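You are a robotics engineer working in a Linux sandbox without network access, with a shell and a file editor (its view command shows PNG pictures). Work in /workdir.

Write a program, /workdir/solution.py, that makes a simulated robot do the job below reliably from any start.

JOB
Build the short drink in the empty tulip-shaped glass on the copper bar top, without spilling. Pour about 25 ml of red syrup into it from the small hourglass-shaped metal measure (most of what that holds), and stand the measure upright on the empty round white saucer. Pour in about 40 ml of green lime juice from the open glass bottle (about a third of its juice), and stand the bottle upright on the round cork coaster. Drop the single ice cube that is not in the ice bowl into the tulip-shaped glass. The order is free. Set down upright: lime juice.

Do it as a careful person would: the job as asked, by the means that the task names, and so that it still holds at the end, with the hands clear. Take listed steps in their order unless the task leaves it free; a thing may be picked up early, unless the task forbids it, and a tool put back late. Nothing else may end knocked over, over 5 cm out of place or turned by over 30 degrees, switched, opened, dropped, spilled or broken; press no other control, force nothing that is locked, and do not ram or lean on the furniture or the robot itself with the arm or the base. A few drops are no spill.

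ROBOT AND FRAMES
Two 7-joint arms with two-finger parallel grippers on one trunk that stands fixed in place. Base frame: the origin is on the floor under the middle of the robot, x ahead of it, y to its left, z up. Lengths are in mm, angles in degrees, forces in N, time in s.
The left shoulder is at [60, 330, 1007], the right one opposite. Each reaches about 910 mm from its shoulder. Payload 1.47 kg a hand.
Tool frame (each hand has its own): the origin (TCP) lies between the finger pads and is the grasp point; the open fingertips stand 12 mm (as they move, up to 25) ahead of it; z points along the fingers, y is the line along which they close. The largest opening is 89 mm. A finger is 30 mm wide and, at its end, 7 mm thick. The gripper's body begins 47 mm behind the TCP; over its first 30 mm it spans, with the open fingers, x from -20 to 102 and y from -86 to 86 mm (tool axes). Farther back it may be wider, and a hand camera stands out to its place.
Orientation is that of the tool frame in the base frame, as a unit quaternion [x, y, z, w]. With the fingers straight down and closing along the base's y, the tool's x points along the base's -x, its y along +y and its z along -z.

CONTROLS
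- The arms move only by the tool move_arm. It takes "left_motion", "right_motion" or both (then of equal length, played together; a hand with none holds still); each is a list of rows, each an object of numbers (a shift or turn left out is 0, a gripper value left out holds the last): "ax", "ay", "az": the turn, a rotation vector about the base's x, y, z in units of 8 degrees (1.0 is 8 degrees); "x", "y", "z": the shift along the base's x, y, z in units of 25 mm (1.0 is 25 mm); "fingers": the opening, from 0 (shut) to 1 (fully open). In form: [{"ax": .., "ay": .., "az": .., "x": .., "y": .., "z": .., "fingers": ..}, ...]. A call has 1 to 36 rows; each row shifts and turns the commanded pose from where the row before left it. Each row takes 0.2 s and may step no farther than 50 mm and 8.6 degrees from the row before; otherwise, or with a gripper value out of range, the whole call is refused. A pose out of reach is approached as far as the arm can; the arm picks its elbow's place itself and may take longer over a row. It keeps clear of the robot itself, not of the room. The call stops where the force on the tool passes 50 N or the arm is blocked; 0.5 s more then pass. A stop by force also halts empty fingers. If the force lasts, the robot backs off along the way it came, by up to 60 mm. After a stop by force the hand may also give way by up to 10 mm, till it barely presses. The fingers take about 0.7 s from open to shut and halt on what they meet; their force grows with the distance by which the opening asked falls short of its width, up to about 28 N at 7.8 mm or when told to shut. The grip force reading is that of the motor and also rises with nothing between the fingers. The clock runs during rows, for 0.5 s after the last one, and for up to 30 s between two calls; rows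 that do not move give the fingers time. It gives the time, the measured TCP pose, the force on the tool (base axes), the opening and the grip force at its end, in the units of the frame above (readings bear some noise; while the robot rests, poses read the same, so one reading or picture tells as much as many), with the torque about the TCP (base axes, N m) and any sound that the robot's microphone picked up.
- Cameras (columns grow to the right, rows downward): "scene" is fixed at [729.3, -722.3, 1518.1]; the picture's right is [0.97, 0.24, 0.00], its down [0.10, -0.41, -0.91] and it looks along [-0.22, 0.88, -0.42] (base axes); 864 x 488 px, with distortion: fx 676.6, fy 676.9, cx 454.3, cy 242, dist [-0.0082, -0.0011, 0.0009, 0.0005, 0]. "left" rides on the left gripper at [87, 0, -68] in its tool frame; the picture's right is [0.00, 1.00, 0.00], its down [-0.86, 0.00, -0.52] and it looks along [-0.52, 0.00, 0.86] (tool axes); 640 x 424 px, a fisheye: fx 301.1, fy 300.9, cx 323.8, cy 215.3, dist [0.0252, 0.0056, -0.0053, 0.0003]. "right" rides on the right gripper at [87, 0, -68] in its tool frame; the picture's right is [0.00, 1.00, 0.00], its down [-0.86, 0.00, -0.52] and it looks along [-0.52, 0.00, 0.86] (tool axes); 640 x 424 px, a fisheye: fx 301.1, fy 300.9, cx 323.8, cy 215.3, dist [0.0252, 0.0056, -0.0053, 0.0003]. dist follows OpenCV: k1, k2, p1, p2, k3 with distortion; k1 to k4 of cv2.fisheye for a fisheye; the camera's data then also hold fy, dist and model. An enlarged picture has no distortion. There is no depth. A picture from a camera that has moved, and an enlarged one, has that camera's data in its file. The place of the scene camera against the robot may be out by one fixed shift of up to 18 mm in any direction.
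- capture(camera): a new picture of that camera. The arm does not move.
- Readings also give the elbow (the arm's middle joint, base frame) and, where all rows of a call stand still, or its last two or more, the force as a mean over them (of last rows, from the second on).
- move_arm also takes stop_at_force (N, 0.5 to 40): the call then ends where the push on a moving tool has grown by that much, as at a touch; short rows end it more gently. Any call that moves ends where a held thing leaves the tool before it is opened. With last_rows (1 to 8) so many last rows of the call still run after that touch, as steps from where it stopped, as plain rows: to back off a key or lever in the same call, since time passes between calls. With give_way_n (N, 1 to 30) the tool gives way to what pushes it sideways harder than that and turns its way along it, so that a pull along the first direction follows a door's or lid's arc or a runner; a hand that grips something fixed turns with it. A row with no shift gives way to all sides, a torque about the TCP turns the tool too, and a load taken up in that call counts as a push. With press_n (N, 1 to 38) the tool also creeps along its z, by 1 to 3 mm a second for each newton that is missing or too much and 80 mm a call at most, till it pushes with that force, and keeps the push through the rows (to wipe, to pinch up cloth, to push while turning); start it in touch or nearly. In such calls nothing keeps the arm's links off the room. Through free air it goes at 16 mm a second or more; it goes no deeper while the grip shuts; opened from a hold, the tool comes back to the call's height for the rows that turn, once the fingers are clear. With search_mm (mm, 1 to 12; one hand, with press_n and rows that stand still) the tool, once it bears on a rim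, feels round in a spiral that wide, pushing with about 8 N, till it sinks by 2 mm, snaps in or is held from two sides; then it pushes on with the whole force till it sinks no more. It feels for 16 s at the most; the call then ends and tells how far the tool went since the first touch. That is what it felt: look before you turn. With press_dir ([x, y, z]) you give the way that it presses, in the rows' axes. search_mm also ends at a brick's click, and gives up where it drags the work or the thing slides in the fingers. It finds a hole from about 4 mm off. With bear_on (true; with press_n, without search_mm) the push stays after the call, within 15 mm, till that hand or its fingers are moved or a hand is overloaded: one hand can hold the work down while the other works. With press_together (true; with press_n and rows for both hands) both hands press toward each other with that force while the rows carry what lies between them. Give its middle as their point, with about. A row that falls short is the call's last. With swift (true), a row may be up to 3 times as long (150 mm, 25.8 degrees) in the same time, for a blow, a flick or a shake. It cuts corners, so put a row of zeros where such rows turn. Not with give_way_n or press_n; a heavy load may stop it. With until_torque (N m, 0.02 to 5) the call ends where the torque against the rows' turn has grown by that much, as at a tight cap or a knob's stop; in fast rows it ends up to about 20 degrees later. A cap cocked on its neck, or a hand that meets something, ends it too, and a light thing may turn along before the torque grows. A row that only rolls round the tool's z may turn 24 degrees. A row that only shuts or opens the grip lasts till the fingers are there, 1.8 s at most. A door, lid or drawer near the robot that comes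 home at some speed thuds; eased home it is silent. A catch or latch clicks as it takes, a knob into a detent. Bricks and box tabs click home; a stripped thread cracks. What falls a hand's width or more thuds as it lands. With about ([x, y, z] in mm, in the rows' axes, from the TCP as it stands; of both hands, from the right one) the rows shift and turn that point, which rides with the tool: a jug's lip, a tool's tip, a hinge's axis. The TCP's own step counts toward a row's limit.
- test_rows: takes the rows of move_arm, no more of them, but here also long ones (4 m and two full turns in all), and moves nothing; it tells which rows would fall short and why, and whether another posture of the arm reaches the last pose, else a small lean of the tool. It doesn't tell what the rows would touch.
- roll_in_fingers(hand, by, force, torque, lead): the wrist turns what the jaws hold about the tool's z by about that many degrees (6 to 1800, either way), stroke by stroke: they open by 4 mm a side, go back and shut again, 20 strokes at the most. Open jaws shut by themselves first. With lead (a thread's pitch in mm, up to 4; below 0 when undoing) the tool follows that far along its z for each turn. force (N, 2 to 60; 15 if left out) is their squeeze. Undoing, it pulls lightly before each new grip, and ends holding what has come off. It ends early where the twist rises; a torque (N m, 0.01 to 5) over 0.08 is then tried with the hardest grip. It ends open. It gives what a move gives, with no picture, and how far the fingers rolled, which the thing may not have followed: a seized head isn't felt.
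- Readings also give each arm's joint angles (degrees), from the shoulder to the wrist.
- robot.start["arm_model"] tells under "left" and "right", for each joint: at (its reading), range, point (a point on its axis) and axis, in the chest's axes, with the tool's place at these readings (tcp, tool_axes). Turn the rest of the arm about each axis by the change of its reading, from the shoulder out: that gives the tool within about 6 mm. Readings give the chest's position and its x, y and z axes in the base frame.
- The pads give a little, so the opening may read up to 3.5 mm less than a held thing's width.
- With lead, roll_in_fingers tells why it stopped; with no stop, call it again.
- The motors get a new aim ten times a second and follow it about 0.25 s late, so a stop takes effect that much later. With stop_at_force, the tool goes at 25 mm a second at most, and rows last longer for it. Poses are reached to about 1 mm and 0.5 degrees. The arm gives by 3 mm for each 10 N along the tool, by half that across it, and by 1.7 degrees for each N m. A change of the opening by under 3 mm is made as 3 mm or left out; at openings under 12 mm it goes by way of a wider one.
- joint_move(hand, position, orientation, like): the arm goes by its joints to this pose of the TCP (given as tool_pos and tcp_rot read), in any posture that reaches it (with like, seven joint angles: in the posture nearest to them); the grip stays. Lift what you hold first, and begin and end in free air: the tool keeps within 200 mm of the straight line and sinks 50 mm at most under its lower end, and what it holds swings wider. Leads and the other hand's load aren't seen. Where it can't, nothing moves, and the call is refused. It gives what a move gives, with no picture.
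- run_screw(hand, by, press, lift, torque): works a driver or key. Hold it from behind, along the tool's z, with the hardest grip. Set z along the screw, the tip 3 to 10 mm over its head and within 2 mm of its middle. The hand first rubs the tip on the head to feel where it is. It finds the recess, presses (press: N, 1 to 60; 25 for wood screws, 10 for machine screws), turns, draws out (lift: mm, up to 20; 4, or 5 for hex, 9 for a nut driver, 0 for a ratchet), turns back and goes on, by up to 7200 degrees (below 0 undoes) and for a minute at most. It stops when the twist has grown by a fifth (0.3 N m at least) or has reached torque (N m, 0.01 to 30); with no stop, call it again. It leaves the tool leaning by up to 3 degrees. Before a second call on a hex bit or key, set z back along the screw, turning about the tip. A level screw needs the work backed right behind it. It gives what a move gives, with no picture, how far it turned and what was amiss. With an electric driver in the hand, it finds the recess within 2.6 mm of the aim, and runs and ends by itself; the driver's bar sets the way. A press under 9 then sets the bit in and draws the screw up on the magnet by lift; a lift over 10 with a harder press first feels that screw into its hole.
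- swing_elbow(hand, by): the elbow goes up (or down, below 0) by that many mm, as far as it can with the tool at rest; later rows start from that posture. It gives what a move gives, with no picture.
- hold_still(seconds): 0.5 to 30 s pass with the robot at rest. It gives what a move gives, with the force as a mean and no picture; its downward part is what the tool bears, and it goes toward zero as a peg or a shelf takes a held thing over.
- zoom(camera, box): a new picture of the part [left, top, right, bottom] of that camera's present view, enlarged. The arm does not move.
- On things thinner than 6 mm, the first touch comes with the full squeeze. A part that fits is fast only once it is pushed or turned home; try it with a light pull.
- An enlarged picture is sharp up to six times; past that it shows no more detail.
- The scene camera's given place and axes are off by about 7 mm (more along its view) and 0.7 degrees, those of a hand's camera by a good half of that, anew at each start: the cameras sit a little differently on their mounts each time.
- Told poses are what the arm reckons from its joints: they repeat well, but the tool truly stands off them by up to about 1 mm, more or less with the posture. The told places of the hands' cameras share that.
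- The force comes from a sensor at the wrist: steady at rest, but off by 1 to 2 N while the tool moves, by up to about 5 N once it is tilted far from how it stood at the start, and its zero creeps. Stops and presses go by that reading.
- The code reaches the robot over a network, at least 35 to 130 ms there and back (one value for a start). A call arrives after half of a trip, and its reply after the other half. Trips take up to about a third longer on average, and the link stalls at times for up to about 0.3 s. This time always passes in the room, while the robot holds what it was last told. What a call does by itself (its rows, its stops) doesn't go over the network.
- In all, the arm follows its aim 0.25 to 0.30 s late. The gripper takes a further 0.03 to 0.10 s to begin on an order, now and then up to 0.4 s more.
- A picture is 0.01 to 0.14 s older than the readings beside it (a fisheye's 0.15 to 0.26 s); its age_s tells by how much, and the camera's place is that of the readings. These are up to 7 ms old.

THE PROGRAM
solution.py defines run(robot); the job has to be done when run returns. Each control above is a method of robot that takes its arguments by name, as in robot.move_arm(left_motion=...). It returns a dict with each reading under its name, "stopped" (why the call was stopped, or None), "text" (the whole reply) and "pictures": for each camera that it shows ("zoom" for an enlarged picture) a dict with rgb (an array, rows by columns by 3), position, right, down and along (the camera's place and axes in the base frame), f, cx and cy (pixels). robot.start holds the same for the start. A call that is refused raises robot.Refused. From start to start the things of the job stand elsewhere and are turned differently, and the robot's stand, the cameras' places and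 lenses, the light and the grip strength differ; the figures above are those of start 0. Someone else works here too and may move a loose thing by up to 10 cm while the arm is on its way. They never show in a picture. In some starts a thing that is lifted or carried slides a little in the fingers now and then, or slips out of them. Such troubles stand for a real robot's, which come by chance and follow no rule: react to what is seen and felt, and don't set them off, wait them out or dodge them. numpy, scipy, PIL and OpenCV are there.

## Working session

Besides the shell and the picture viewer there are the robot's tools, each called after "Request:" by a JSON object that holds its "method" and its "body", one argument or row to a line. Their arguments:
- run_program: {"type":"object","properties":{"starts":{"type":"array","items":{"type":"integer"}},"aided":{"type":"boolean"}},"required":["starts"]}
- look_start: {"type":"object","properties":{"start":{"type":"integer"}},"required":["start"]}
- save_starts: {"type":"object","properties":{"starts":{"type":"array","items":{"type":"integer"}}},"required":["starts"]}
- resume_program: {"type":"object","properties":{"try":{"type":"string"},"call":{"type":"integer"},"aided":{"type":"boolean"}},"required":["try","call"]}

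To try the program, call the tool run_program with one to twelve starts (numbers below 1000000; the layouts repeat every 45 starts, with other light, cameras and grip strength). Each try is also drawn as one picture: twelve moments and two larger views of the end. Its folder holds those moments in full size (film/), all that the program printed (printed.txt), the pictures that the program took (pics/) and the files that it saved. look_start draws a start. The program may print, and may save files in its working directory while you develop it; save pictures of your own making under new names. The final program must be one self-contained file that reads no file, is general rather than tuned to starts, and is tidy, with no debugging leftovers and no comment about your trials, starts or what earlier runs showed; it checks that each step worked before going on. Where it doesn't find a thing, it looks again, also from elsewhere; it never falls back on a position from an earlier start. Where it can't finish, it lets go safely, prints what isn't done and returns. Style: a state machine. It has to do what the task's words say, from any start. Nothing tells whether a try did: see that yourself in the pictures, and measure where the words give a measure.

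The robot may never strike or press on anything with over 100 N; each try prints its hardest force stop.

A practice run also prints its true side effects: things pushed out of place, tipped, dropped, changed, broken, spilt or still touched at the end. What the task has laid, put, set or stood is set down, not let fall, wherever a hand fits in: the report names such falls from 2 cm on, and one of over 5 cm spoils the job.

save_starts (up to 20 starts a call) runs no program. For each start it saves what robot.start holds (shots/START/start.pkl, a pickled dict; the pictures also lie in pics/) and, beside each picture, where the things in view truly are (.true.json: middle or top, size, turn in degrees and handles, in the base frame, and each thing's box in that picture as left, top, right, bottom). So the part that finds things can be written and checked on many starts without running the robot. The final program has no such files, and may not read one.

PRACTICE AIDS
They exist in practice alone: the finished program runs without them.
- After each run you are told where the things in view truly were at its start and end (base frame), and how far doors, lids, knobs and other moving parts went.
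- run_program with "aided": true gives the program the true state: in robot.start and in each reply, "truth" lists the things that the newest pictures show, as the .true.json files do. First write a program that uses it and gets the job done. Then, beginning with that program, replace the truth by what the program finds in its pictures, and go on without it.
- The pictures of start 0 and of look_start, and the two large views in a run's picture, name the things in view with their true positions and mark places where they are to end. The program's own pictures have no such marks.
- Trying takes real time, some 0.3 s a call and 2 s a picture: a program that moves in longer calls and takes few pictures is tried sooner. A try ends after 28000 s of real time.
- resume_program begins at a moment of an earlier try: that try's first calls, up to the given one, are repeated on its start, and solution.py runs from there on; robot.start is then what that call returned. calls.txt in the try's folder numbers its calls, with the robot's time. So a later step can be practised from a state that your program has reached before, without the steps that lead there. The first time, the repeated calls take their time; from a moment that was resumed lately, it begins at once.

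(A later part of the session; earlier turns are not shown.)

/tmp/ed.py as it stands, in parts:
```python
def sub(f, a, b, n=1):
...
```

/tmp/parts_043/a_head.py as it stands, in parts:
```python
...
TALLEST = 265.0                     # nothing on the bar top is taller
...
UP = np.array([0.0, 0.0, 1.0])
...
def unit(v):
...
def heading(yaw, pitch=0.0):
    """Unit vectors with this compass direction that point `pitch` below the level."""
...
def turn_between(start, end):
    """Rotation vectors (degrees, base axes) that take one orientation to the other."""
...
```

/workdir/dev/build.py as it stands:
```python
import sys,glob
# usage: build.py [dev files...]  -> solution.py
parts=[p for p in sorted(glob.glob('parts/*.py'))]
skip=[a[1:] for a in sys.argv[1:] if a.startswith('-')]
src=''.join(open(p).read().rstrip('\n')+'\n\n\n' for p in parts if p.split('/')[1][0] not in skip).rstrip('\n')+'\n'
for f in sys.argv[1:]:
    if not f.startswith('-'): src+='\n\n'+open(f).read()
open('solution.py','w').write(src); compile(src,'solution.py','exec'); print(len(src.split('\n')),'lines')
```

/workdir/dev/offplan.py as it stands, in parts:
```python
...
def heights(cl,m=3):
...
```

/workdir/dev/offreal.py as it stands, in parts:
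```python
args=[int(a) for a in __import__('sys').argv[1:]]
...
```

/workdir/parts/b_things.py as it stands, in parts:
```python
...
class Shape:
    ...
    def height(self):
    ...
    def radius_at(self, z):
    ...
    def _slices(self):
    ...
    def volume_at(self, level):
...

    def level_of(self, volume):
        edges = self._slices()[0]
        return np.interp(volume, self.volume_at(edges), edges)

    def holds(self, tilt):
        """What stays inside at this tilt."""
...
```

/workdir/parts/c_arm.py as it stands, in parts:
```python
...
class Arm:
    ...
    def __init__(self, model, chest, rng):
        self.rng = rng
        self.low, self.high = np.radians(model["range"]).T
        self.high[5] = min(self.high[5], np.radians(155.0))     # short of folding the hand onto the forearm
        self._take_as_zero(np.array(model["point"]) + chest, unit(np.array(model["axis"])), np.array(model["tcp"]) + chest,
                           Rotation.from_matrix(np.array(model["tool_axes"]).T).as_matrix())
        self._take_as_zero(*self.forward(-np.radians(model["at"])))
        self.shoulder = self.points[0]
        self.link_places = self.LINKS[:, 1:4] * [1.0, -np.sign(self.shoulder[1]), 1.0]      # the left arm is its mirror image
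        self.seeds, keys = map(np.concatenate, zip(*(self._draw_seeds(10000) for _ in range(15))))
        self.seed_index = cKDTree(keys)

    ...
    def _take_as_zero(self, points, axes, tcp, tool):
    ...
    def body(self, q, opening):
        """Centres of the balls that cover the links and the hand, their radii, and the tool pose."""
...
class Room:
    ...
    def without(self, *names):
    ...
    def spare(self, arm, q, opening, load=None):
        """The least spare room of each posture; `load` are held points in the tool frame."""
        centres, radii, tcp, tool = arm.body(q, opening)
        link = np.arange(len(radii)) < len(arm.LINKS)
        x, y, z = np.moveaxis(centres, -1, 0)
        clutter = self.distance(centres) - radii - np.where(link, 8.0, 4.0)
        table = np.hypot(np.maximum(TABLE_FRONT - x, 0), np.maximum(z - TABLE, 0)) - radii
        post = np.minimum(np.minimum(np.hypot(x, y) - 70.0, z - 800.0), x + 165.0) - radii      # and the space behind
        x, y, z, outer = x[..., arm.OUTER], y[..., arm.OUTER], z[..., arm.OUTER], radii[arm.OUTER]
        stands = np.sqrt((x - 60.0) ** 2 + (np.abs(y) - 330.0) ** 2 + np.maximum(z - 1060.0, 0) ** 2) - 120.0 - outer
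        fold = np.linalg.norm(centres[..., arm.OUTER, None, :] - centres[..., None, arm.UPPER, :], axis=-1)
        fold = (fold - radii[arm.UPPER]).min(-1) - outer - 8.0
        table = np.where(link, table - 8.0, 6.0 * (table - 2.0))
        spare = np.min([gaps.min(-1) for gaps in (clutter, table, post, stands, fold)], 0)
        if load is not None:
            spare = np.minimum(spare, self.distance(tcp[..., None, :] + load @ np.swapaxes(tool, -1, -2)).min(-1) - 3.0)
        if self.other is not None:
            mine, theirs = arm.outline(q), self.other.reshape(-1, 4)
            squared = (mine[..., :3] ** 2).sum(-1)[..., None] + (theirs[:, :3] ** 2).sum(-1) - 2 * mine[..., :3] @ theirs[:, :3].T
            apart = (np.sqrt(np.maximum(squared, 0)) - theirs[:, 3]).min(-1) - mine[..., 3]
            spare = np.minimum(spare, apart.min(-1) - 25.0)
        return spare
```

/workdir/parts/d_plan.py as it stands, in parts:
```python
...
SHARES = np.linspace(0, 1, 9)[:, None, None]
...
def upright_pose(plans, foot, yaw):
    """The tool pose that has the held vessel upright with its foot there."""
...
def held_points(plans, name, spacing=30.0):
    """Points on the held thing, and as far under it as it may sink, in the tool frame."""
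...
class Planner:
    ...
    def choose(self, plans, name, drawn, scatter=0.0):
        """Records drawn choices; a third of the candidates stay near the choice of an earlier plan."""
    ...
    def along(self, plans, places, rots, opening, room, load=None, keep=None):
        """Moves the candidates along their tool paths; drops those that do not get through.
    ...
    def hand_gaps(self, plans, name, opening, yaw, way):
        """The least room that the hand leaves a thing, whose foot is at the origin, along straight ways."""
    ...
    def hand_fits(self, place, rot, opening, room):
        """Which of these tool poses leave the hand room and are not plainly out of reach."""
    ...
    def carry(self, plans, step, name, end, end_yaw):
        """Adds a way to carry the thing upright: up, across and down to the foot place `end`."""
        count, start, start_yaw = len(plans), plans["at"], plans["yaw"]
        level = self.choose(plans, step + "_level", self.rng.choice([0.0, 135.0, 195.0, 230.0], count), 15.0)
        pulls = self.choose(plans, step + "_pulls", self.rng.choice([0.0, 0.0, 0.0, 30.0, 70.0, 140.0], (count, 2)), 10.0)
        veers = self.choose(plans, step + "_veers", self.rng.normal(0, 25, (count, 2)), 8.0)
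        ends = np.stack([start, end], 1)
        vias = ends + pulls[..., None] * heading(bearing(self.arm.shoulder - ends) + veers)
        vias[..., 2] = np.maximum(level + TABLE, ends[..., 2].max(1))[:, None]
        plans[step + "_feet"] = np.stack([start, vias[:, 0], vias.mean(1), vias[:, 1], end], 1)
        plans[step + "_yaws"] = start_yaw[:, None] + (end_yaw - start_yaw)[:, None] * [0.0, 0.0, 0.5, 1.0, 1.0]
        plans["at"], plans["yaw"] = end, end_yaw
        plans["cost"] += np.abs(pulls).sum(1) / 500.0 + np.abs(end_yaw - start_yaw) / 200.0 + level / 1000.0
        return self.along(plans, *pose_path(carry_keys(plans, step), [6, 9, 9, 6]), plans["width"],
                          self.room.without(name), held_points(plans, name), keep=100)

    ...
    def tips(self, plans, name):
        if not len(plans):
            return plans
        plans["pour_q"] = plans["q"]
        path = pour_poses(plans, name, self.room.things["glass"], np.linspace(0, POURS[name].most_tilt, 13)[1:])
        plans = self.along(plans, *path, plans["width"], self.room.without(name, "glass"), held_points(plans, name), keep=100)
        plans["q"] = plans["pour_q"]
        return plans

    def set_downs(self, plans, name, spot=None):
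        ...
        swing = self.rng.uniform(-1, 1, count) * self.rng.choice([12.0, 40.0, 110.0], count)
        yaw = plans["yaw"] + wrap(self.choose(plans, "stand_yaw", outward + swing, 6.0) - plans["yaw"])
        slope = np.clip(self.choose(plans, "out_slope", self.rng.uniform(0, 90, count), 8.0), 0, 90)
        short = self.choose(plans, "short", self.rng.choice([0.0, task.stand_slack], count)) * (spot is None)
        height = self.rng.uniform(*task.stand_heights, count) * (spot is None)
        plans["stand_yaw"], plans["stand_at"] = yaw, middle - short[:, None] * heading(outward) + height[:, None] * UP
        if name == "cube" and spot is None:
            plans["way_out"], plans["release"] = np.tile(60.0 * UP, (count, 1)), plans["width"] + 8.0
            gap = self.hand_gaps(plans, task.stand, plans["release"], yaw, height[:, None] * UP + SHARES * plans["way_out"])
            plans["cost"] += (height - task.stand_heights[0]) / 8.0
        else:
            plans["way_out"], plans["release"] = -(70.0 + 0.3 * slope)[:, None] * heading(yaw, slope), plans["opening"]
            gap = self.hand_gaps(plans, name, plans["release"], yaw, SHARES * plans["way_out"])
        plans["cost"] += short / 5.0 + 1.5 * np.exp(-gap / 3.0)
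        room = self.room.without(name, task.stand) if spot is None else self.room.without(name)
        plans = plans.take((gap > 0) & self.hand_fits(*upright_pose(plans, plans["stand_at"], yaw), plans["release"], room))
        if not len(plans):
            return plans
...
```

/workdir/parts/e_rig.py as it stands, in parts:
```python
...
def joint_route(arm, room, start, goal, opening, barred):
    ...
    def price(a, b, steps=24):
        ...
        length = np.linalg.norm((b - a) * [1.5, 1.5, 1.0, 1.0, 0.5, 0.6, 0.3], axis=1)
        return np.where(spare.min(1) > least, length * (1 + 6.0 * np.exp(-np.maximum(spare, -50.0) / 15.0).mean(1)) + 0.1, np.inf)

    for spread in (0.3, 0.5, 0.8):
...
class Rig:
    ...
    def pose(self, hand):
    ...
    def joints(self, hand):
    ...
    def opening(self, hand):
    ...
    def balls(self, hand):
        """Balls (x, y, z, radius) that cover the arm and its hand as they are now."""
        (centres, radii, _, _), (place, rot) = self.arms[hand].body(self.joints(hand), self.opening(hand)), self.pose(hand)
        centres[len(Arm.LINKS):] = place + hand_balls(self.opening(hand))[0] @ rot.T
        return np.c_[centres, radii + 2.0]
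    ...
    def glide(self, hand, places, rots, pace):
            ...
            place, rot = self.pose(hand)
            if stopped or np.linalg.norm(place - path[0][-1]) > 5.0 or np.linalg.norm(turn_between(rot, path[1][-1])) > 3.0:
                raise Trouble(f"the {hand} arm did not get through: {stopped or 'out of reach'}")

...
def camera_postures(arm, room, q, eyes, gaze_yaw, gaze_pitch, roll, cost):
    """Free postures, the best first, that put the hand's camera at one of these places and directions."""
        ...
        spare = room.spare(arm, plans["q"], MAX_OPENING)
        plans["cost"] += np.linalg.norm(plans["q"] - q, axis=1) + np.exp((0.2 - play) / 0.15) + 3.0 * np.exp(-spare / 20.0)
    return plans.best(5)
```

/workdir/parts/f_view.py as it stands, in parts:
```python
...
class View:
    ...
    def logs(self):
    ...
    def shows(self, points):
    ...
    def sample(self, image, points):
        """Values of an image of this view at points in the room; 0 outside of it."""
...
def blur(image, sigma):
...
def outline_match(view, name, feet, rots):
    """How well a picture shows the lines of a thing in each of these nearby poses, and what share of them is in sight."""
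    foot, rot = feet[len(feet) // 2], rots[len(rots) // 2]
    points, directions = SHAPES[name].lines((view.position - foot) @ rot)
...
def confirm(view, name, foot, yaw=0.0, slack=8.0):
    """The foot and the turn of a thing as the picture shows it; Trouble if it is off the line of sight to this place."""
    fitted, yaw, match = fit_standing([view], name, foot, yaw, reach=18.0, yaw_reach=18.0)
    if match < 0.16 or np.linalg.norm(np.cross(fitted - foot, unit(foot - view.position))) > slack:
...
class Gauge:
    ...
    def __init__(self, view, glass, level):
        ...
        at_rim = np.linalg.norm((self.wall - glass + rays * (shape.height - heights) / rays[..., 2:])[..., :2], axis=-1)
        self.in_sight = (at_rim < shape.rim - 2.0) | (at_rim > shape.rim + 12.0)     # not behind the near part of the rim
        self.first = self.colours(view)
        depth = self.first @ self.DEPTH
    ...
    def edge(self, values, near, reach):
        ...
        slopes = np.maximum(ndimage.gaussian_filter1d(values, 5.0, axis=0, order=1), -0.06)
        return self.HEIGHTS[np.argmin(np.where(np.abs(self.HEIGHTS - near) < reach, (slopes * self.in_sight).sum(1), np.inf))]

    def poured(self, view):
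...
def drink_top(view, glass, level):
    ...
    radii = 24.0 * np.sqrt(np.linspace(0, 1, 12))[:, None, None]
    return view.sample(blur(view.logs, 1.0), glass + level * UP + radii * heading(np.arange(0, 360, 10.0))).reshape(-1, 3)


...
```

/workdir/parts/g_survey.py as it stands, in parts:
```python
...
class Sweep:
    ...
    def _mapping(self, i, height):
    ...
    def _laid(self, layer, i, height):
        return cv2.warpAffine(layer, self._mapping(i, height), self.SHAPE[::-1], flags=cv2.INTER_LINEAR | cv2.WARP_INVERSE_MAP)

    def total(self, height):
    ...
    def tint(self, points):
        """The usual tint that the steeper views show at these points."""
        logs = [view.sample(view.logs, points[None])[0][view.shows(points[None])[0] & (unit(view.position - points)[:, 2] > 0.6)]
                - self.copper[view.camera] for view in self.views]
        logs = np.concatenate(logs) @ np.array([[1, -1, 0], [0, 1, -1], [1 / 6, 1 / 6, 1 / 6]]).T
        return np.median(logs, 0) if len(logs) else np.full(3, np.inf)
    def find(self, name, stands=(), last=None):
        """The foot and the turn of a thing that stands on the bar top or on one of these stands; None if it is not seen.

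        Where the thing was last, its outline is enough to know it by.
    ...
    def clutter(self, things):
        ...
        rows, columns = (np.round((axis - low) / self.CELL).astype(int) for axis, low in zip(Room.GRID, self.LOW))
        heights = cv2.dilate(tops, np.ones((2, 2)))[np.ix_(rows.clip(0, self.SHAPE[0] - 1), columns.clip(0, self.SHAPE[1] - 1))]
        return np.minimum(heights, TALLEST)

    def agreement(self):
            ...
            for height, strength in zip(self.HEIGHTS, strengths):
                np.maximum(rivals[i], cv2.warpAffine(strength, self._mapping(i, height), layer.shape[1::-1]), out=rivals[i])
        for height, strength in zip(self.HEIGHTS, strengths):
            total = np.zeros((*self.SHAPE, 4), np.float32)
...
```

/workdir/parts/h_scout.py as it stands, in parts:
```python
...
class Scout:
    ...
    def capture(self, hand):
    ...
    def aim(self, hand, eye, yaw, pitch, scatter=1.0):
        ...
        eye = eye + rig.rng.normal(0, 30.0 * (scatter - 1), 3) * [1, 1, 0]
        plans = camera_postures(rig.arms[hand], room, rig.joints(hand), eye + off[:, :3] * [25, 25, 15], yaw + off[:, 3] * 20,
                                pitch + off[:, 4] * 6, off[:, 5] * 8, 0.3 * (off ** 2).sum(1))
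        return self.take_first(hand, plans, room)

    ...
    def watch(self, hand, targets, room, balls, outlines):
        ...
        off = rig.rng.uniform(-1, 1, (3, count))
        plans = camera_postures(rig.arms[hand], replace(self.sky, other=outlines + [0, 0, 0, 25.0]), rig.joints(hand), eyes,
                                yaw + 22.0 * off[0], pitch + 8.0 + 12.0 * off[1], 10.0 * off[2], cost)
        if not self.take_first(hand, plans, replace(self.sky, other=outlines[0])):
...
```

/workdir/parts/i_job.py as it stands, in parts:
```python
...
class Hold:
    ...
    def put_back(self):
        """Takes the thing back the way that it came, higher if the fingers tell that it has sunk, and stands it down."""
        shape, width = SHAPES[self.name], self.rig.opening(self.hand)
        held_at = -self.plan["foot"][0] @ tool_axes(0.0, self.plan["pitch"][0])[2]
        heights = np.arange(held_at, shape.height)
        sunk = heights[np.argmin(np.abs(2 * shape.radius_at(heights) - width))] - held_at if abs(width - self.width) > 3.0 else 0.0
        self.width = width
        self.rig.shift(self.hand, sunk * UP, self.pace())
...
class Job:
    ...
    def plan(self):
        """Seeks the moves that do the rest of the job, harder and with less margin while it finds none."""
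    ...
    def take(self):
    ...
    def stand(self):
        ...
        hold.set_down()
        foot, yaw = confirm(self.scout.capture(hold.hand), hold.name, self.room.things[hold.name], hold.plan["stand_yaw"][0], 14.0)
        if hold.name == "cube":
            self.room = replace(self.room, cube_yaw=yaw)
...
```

```bash
cd /workdir; cp -r parts /tmp/parts_before_tidy; cat > /tmp/tidy.py <<'EOF'
exec(open('/tmp/ed.py').read())
sub('b_things.py','''    def level_of(self, volume):
        edges = self._slices()[0]
        return np.interp(volume, self.volume_at(edges), edges)

''','')
sub('c_arm.py','''        self._take_as_zero(np.array(model["point"]) + chest, unit(np.array(model["axis"])), np.array(model["tcp"]) + chest,
                           Rotation.from_matrix(np.array(model["tool_axes"]).T).as_matrix())
''','''        points, axes, tcp, tool = (np.array(model[key]) for key in ("point", "axis", "tcp", "tool_axes"))
        self._take_as_zero(points + chest, unit(axes), tcp + chest, Rotation.from_matrix(tool.T).as_matrix())
''')
sub('c_arm.py','''        self.link_places = self.LINKS[:, 1:4] * [1.0, -np.sign(self.shoulder[1]), 1.0]      # the left arm is its mirror image
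''','''        self.link_places = self.LINKS[:, 1:4] * [1.0, -np.sign(self.shoulder[1]), 1.0]      # mirrored for the left arm
''')
sub('c_arm.py','''            squared = (mine[..., :3] ** 2).sum(-1)[..., None] + (theirs[:, :3] ** 2).sum(-1) - 2 * mine[..., :3] @ theirs[:, :3].T
''','''            a, b = mine[..., :3], theirs[:, :3]
            squared = (a ** 2).sum(-1)[..., None] + (b ** 2).sum(-1) - 2 * a @ b.T
''')
sub('d_plan.py','''        pulls = self.choose(plans, step + "_pulls", self.rng.choice([0.0, 0.0, 0.0, 30.0, 70.0, 140.0], (count, 2)), 10.0)
''','''        pulls = self.rng.choice([0.0, 0.0, 0.0, 30.0, 70.0, 140.0], (count, 2))
        pulls = self.choose(plans, step + "_pulls", pulls, 10.0)
''')
sub('d_plan.py','''        plans = self.along(plans, *path, plans["width"], self.room.without(name, "glass"), held_points(plans, name), keep=100)
''','''        room = self.room.without(name, "glass")
        plans = self.along(plans, *path, plans["width"], room, held_points(plans, name), keep=100)
''')
sub('d_plan.py','''            gap = self.hand_gaps(plans, task.stand, plans["release"], yaw, height[:, None] * UP + SHARES * plans["way_out"])
''','''            way = height[:, None] * UP + SHARES * plans["way_out"]
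            gap = self.hand_gaps(plans, task.stand, plans["release"], yaw, way)
''')
sub('d_plan.py','''        plans = plans.take((gap > 0) & self.hand_fits(*upright_pose(plans, plans["stand_at"], yaw), plans["release"], room))
''','''        fits = self.hand_fits(*upright_pose(plans, plans["stand_at"], yaw), plans["release"], room)
        plans = plans.take((gap > 0) & fits)
''')
sub('e_rig.py','''        return np.where(spare.min(1) > least, length * (1 + 6.0 * np.exp(-np.maximum(spare, -50.0) / 15.0).mean(1)) + 0.1, np.inf)
''','''        tightness = np.exp(-np.maximum(spare, -50.0) / 15.0).mean(1)
        return np.where(spare.min(1) > least, length * (1 + 6.0 * tightness) + 0.1, np.inf)
''')
sub('e_rig.py','''        (centres, radii, _, _), (place, rot) = self.arms[hand].body(self.joints(hand), self.opening(hand)), self.pose(hand)
''','''        centres, radii, _, _ = self.arms[hand].body(self.joints(hand), self.opening(hand))
        place, rot = self.pose(hand)
''')
sub('e_rig.py','''            if stopped or np.linalg.norm(place - path[0][-1]) > 5.0 or np.linalg.norm(turn_between(rot, path[1][-1])) > 3.0:
''','''            short, askew = np.linalg.norm(place - path[0][-1]), np.linalg.norm(turn_between(rot, path[1][-1]))
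            if stopped or short > 5.0 or askew > 3.0:
''')
sub('e_rig.py','''        plans["cost"] += np.linalg.norm(plans["q"] - q, axis=1) + np.exp((0.2 - play) / 0.15) + 3.0 * np.exp(-spare / 20.0)
''','''        travel = np.linalg.norm(plans["q"] - q, axis=1)
        plans["cost"] += travel + np.exp((0.2 - play) / 0.15) + 3.0 * np.exp(-spare / 20.0)
''')
sub('f_view.py','''    """How well a picture shows the lines of a thing in each of these nearby poses, and what share of them is in sight."""
''','''    """How well a picture shows the lines of a thing in each of these nearby poses, and what share is in sight."""
''')
sub('f_view.py','''    """The foot and the turn of a thing as the picture shows it; Trouble if it is off the line of sight to this place."""
''','''    """The foot and the turn of a thing as the picture shows it; Trouble if it is not in line with this place."""
''')
sub('f_view.py','''        self.in_sight = (at_rim < shape.rim - 2.0) | (at_rim > shape.rim + 12.0)     # not behind the near part of the rim
''','''        self.in_sight = (at_rim < shape.rim - 2.0) | (at_rim > shape.rim + 12.0)     # not hidden by the near rim
''')
sub('f_view.py','''        return self.HEIGHTS[np.argmin(np.where(np.abs(self.HEIGHTS - near) < reach, (slopes * self.in_sight).sum(1), np.inf))]
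''','''        rise = (slopes * self.in_sight).sum(1)
        return self.HEIGHTS[np.argmin(np.where(np.abs(self.HEIGHTS - near) < reach, rise, np.inf))]
''')
sub('f_view.py','''    return view.sample(blur(view.logs, 1.0), glass + level * UP + radii * heading(np.arange(0, 360, 10.0))).reshape(-1, 3)
''','''    points = glass + level * UP + radii * heading(np.arange(0, 360, 10.0))
    return view.sample(blur(view.logs, 1.0), points).reshape(-1, 3)
''')
sub('g_survey.py','''        return cv2.warpAffine(layer, self._mapping(i, height), self.SHAPE[::-1], flags=cv2.INTER_LINEAR | cv2.WARP_INVERSE_MAP)
''','''        flags = cv2.INTER_LINEAR | cv2.WARP_INVERSE_MAP
        return cv2.warpAffine(layer, self._mapping(i, height), self.SHAPE[::-1], flags=flags)
''')
sub('g_survey.py','''        logs = [view.sample(view.logs, points[None])[0][view.shows(points[None])[0] & (unit(view.position - points)[:, 2] > 0.6)]
                - self.copper[view.camera] for view in self.views]
''','''        logs = []
        for view in self.views:
            usable = view.shows(points[None])[0] & (unit(view.position - points)[:, 2] > 0.6)
            logs.append(view.sample(view.logs, points[None])[0][usable] - self.copper[view.camera])
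''')
sub('g_survey.py','''        """The foot and the turn of a thing that stands on the bar top or on one of these stands; None if it is not seen.
''','''        """The foot and the turn of a thing on the bar top or on one of these stands; None if it is not seen.
''')
sub('g_survey.py','''        heights = cv2.dilate(tops, np.ones((2, 2)))[np.ix_(rows.clip(0, self.SHAPE[0] - 1), columns.clip(0, self.SHAPE[1] - 1))]
        return np.minimum(heights, TALLEST)
''','''        cells = np.ix_(rows.clip(0, self.SHAPE[0] - 1), columns.clip(0, self.SHAPE[1] - 1))
        return np.minimum(cv2.dilate(tops, np.ones((2, 2)))[cells], TALLEST)
''')
sub('g_survey.py','''                np.maximum(rivals[i], cv2.warpAffine(strength, self._mapping(i, height), layer.shape[1::-1]), out=rivals[i])
''','''                in_view = cv2.warpAffine(strength, self._mapping(i, height), layer.shape[1::-1])
                np.maximum(rivals[i], in_view, out=rivals[i])
''')
sub('h_scout.py','''        plans = camera_postures(rig.arms[hand], room, rig.joints(hand), eye + off[:, :3] * [25, 25, 15], yaw + off[:, 3] * 20,
                                pitch + off[:, 4] * 6, off[:, 5] * 8, 0.3 * (off ** 2).sum(1))
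''','''        plans = camera_postures(rig.arms[hand], room, rig.joints(hand), eye + off[:, :3] * [25, 25, 15],
                                yaw + off[:, 3] * 20, pitch + off[:, 4] * 6, off[:, 5] * 8, 0.3 * (off ** 2).sum(1))
''')
sub('h_scout.py','''        plans = camera_postures(rig.arms[hand], replace(self.sky, other=outlines + [0, 0, 0, 25.0]), rig.joints(hand), eyes,
''','''        well_clear = replace(self.sky, other=outlines + [0, 0, 0, 25.0])
        plans = camera_postures(rig.arms[hand], well_clear, rig.joints(hand), eyes,
''')
sub('i_job.py','''        """Takes the thing back the way that it came, higher if the fingers tell that it has sunk, and stands it down."""
''','''        """Takes the thing back the way that it came, higher if it has sunk in the fingers, and stands it down."""
''')
sub('i_job.py','''        sunk = heights[np.argmin(np.abs(2 * shape.radius_at(heights) - width))] - held_at if abs(width - self.width) > 3.0 else 0.0
''','''        now_at = heights[np.argmin(np.abs(2 * shape.radius_at(heights) - width))]
        sunk = now_at - held_at if abs(width - self.width) > 3.0 else 0.0
''')
sub('i_job.py','''        foot, yaw = confirm(self.scout.capture(hold.hand), hold.name, self.room.things[hold.name], hold.plan["stand_yaw"][0], 14.0)
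''','''        view = self.scout.capture(hold.hand)
        _, yaw = confirm(view, hold.name, self.room.things[hold.name], hold.plan["stand_yaw"][0], 14.0)
''')
EOF
python3 /tmp/tidy.py && awk 'length>120{print FILENAME":"FNR": "$0}' parts/*.py; grep -n "level_of" -r parts dev/*.py /tmp/gt.py /tmp/sm.py| head; python3 dev/build.py
```

```text
1944 lines
```

```bash
cd /workdir; cat > /tmp/unused.py <<'EOF'
import ast,collections,builtins
src=open('/workdir/solution.py').read(); t=ast.parse(src)
defs=[];uses=collections.Counter()
for n in ast.walk(t):
    if isinstance(n,(ast.FunctionDef,ast.ClassDef)): defs.append(n.name)
    elif isinstance(n,ast.Name):
        if isinstance(n.ctx,ast.Load): uses[n.id]+=1
        else: defs.append(n.id)
    elif isinstance(n,ast.Attribute):
        if isinstance(n.ctx,ast.Load): uses[n.attr]+=1
        else: defs.append(n.attr)
    elif isinstance(n,(ast.Import,ast.ImportFrom)):
        defs+= [a.asname or a.name for a in n.names]
print('never loaded:',sorted({d for d in defs if not uses[d]}))
# per function unused locals / args
for f in ast.walk(t):
    if isinstance(f,ast.FunctionDef):
        st={n.id for n in ast.walk(f) if isinstance(n,ast.Name) and not isinstance(n.ctx,ast.Load)}|{a.arg for a in f.args.args}
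        ld={n.id for n in ast.walk(f) if isinstance(n,ast.Name) and isinstance(n.ctx,ast.Load)}
        u=st-ld-{'_','self','cls'}
        if u: print(f.name,u)
glob={n.name for n in t.body if isinstance(n,(ast.FunctionDef,ast.ClassDef))}
alln=set(defs)|{a.arg for f in ast.walk(t) if isinstance(f,(ast.FunctionDef,ast.Lambda)) for a in f.args.args+([f.args.vararg] if f.args.vararg else [])+([f.args.kwarg] if f.args.kwarg else [])}|set(dir(builtins))|{h.name for h in ast.walk(t) if isinstance(h,ast.ExceptHandler)}
print('undefined:',{n.id for n in ast.walk(t) if isinstance(n,ast.Name) and n.id not in alln})
EOF
python3 /tmp/unused.py; grep -n -i -E "trial|start [0-9]|debug|truth|open\(|pickle|TODO" solution.py; cat dev/offreal.py | head -50
```

```text
never loaded: ['_', '__init__', '__len__', 'bring', 'deliver', 'drop', 'give_up', 'plane']
clutter {'plane'}
undefined: set()
args=[int(a) for a in __import__('sys').argv[1:]]
exec(open('/workdir/dev/env.py').read())
from lay import truth
arms=arms_of(pickle.load(open(f'/workdir/shots/0/start.pkl','rb')))
def mint(s): return np.array([t for t in truth(s%45) if t['name']=='mint sprig'][0]['centre'][:2])
MAPS=[f for f in sorted(glob.glob('/workdir/runs/044*/heights9*.npy'))]
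def show(mv): return ' | '.join(f"{m.name[0]}{m.hand[0].upper()}{'P' if m.pours else ''}>{'S' if m.spot is None else m.spot[:2].astype(int)} w{m.plan['width'][0]:.0f} p{m.plan['pitch'][0]:.0f} c{m.plan['cost'][0]:.1f}" for m in mv or [])
def real_room(s,k=0):
    f=MAPS[(s+k)%len(MAPS)]; src=int(f.split('start')[1].split('/')[0]); off=(mint(s)-mint(src))/4
    H=np.load(f).astype(np.float32); H=cv2.warpAffine(H,np.array([[1,0,off[1]],[0,1,off[0]]]),H.shape[::-1],flags=cv2.INTER_NEAREST)
    L=truth(s%45); at={k:on_table([t for t in L if t['name']==v][0]['centre'][:2]) for k,v in NAMES.items()}
    parked=pickle.load(open(f.replace('heights','plan').replace('npy','pkl'),'rb'))[2][0]
    return Room(Room.field_of(H),at,[t for t in L if t['name']=='ice cube'][0]['yaw']),parked
for s in args:
    room,parked=real_room(s); t0=time.time()
    for tier,effort in enumerate((1.,2.,2.5)):
        mv=plan_moves(arms,room,parked,{'measure':25,'bottle':40},set(TASKS),effort)
        if mv: break
        room=room.eased(4.)
    print(f'{s:2d} tier {tier}',show(mv),'%.0fs'%(time.time()-t0),flush=True)
```

```bash
cd /workdir; export OMP_NUM_THREADS=1 OPENBLAS_NUM_THREADS=1; (timeout 500 python3 dev/offreal.py 29 2>&1 | tail -3) & (timeout 500 python3 /tmp/gt.py 2>&1 | tail -12); wait; python3 dev/build.py; cp solution.py dev/solution_clean_v1.py; md5sum solution.py
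```

```text
41 045_start33 e30 21.4  0.0  7.3 15.2 10.2  6.4 =39
43 045_start34 e25 21.4  0.0  3.8 20.8 12.1 =37
45 046_start32 e36 20.4  0.0  0.0 22.6 11.4  3.8 =38
47 046_start36 e34 20.2  0.0 13.6  8.4 13.6  7.3 =43
49 046_start37 e52 19.4  0.0  4.2 18.3  0.0 34.9 16.0 =73
51 046_start38 e39 19.6  0.0  5.5 14.2 16.1  4.1 =40
53 046_start39 e41 19.6  0.0  3.6 21.7  6.1 11.2 =43
55 046_start40 e27 21.6  0.0  0.0 25.5  6.2  8.4 =40
57 046_start41 e44 19.2  0.0  0.0 17.2 16.3 10.9 =44
59 046_start42 e35 19.4  0.0  5.5 14.6  9.8 13.6 =43
63 046_start44 e36 20.3  0.0  7.3 15.0  7.0 17.0 =46
e26:27 e28:26 e28:28 e29:26 e30:23 e30:28 e31:29 e33:27 e33:27 e34:27 e34:27 e34:27 e35:26 e37:25 e37:26 e38:25 e38:25 e38:27 e39:23 e40:24 e40:25 e41:23 e41:24 e42:25 e43:24 e44:23 e47:22 e48:23 e49:20 e50:21 e51:21 e57:26
29 tier 0 mLP>S w27 p22 c5.1 | bLP>S w71 p11 c6.0 | cR>S w26 p48 c3.7 25s
1944 lines
ef43e8fc45c5e89257840dedb700b020  solution.py
```

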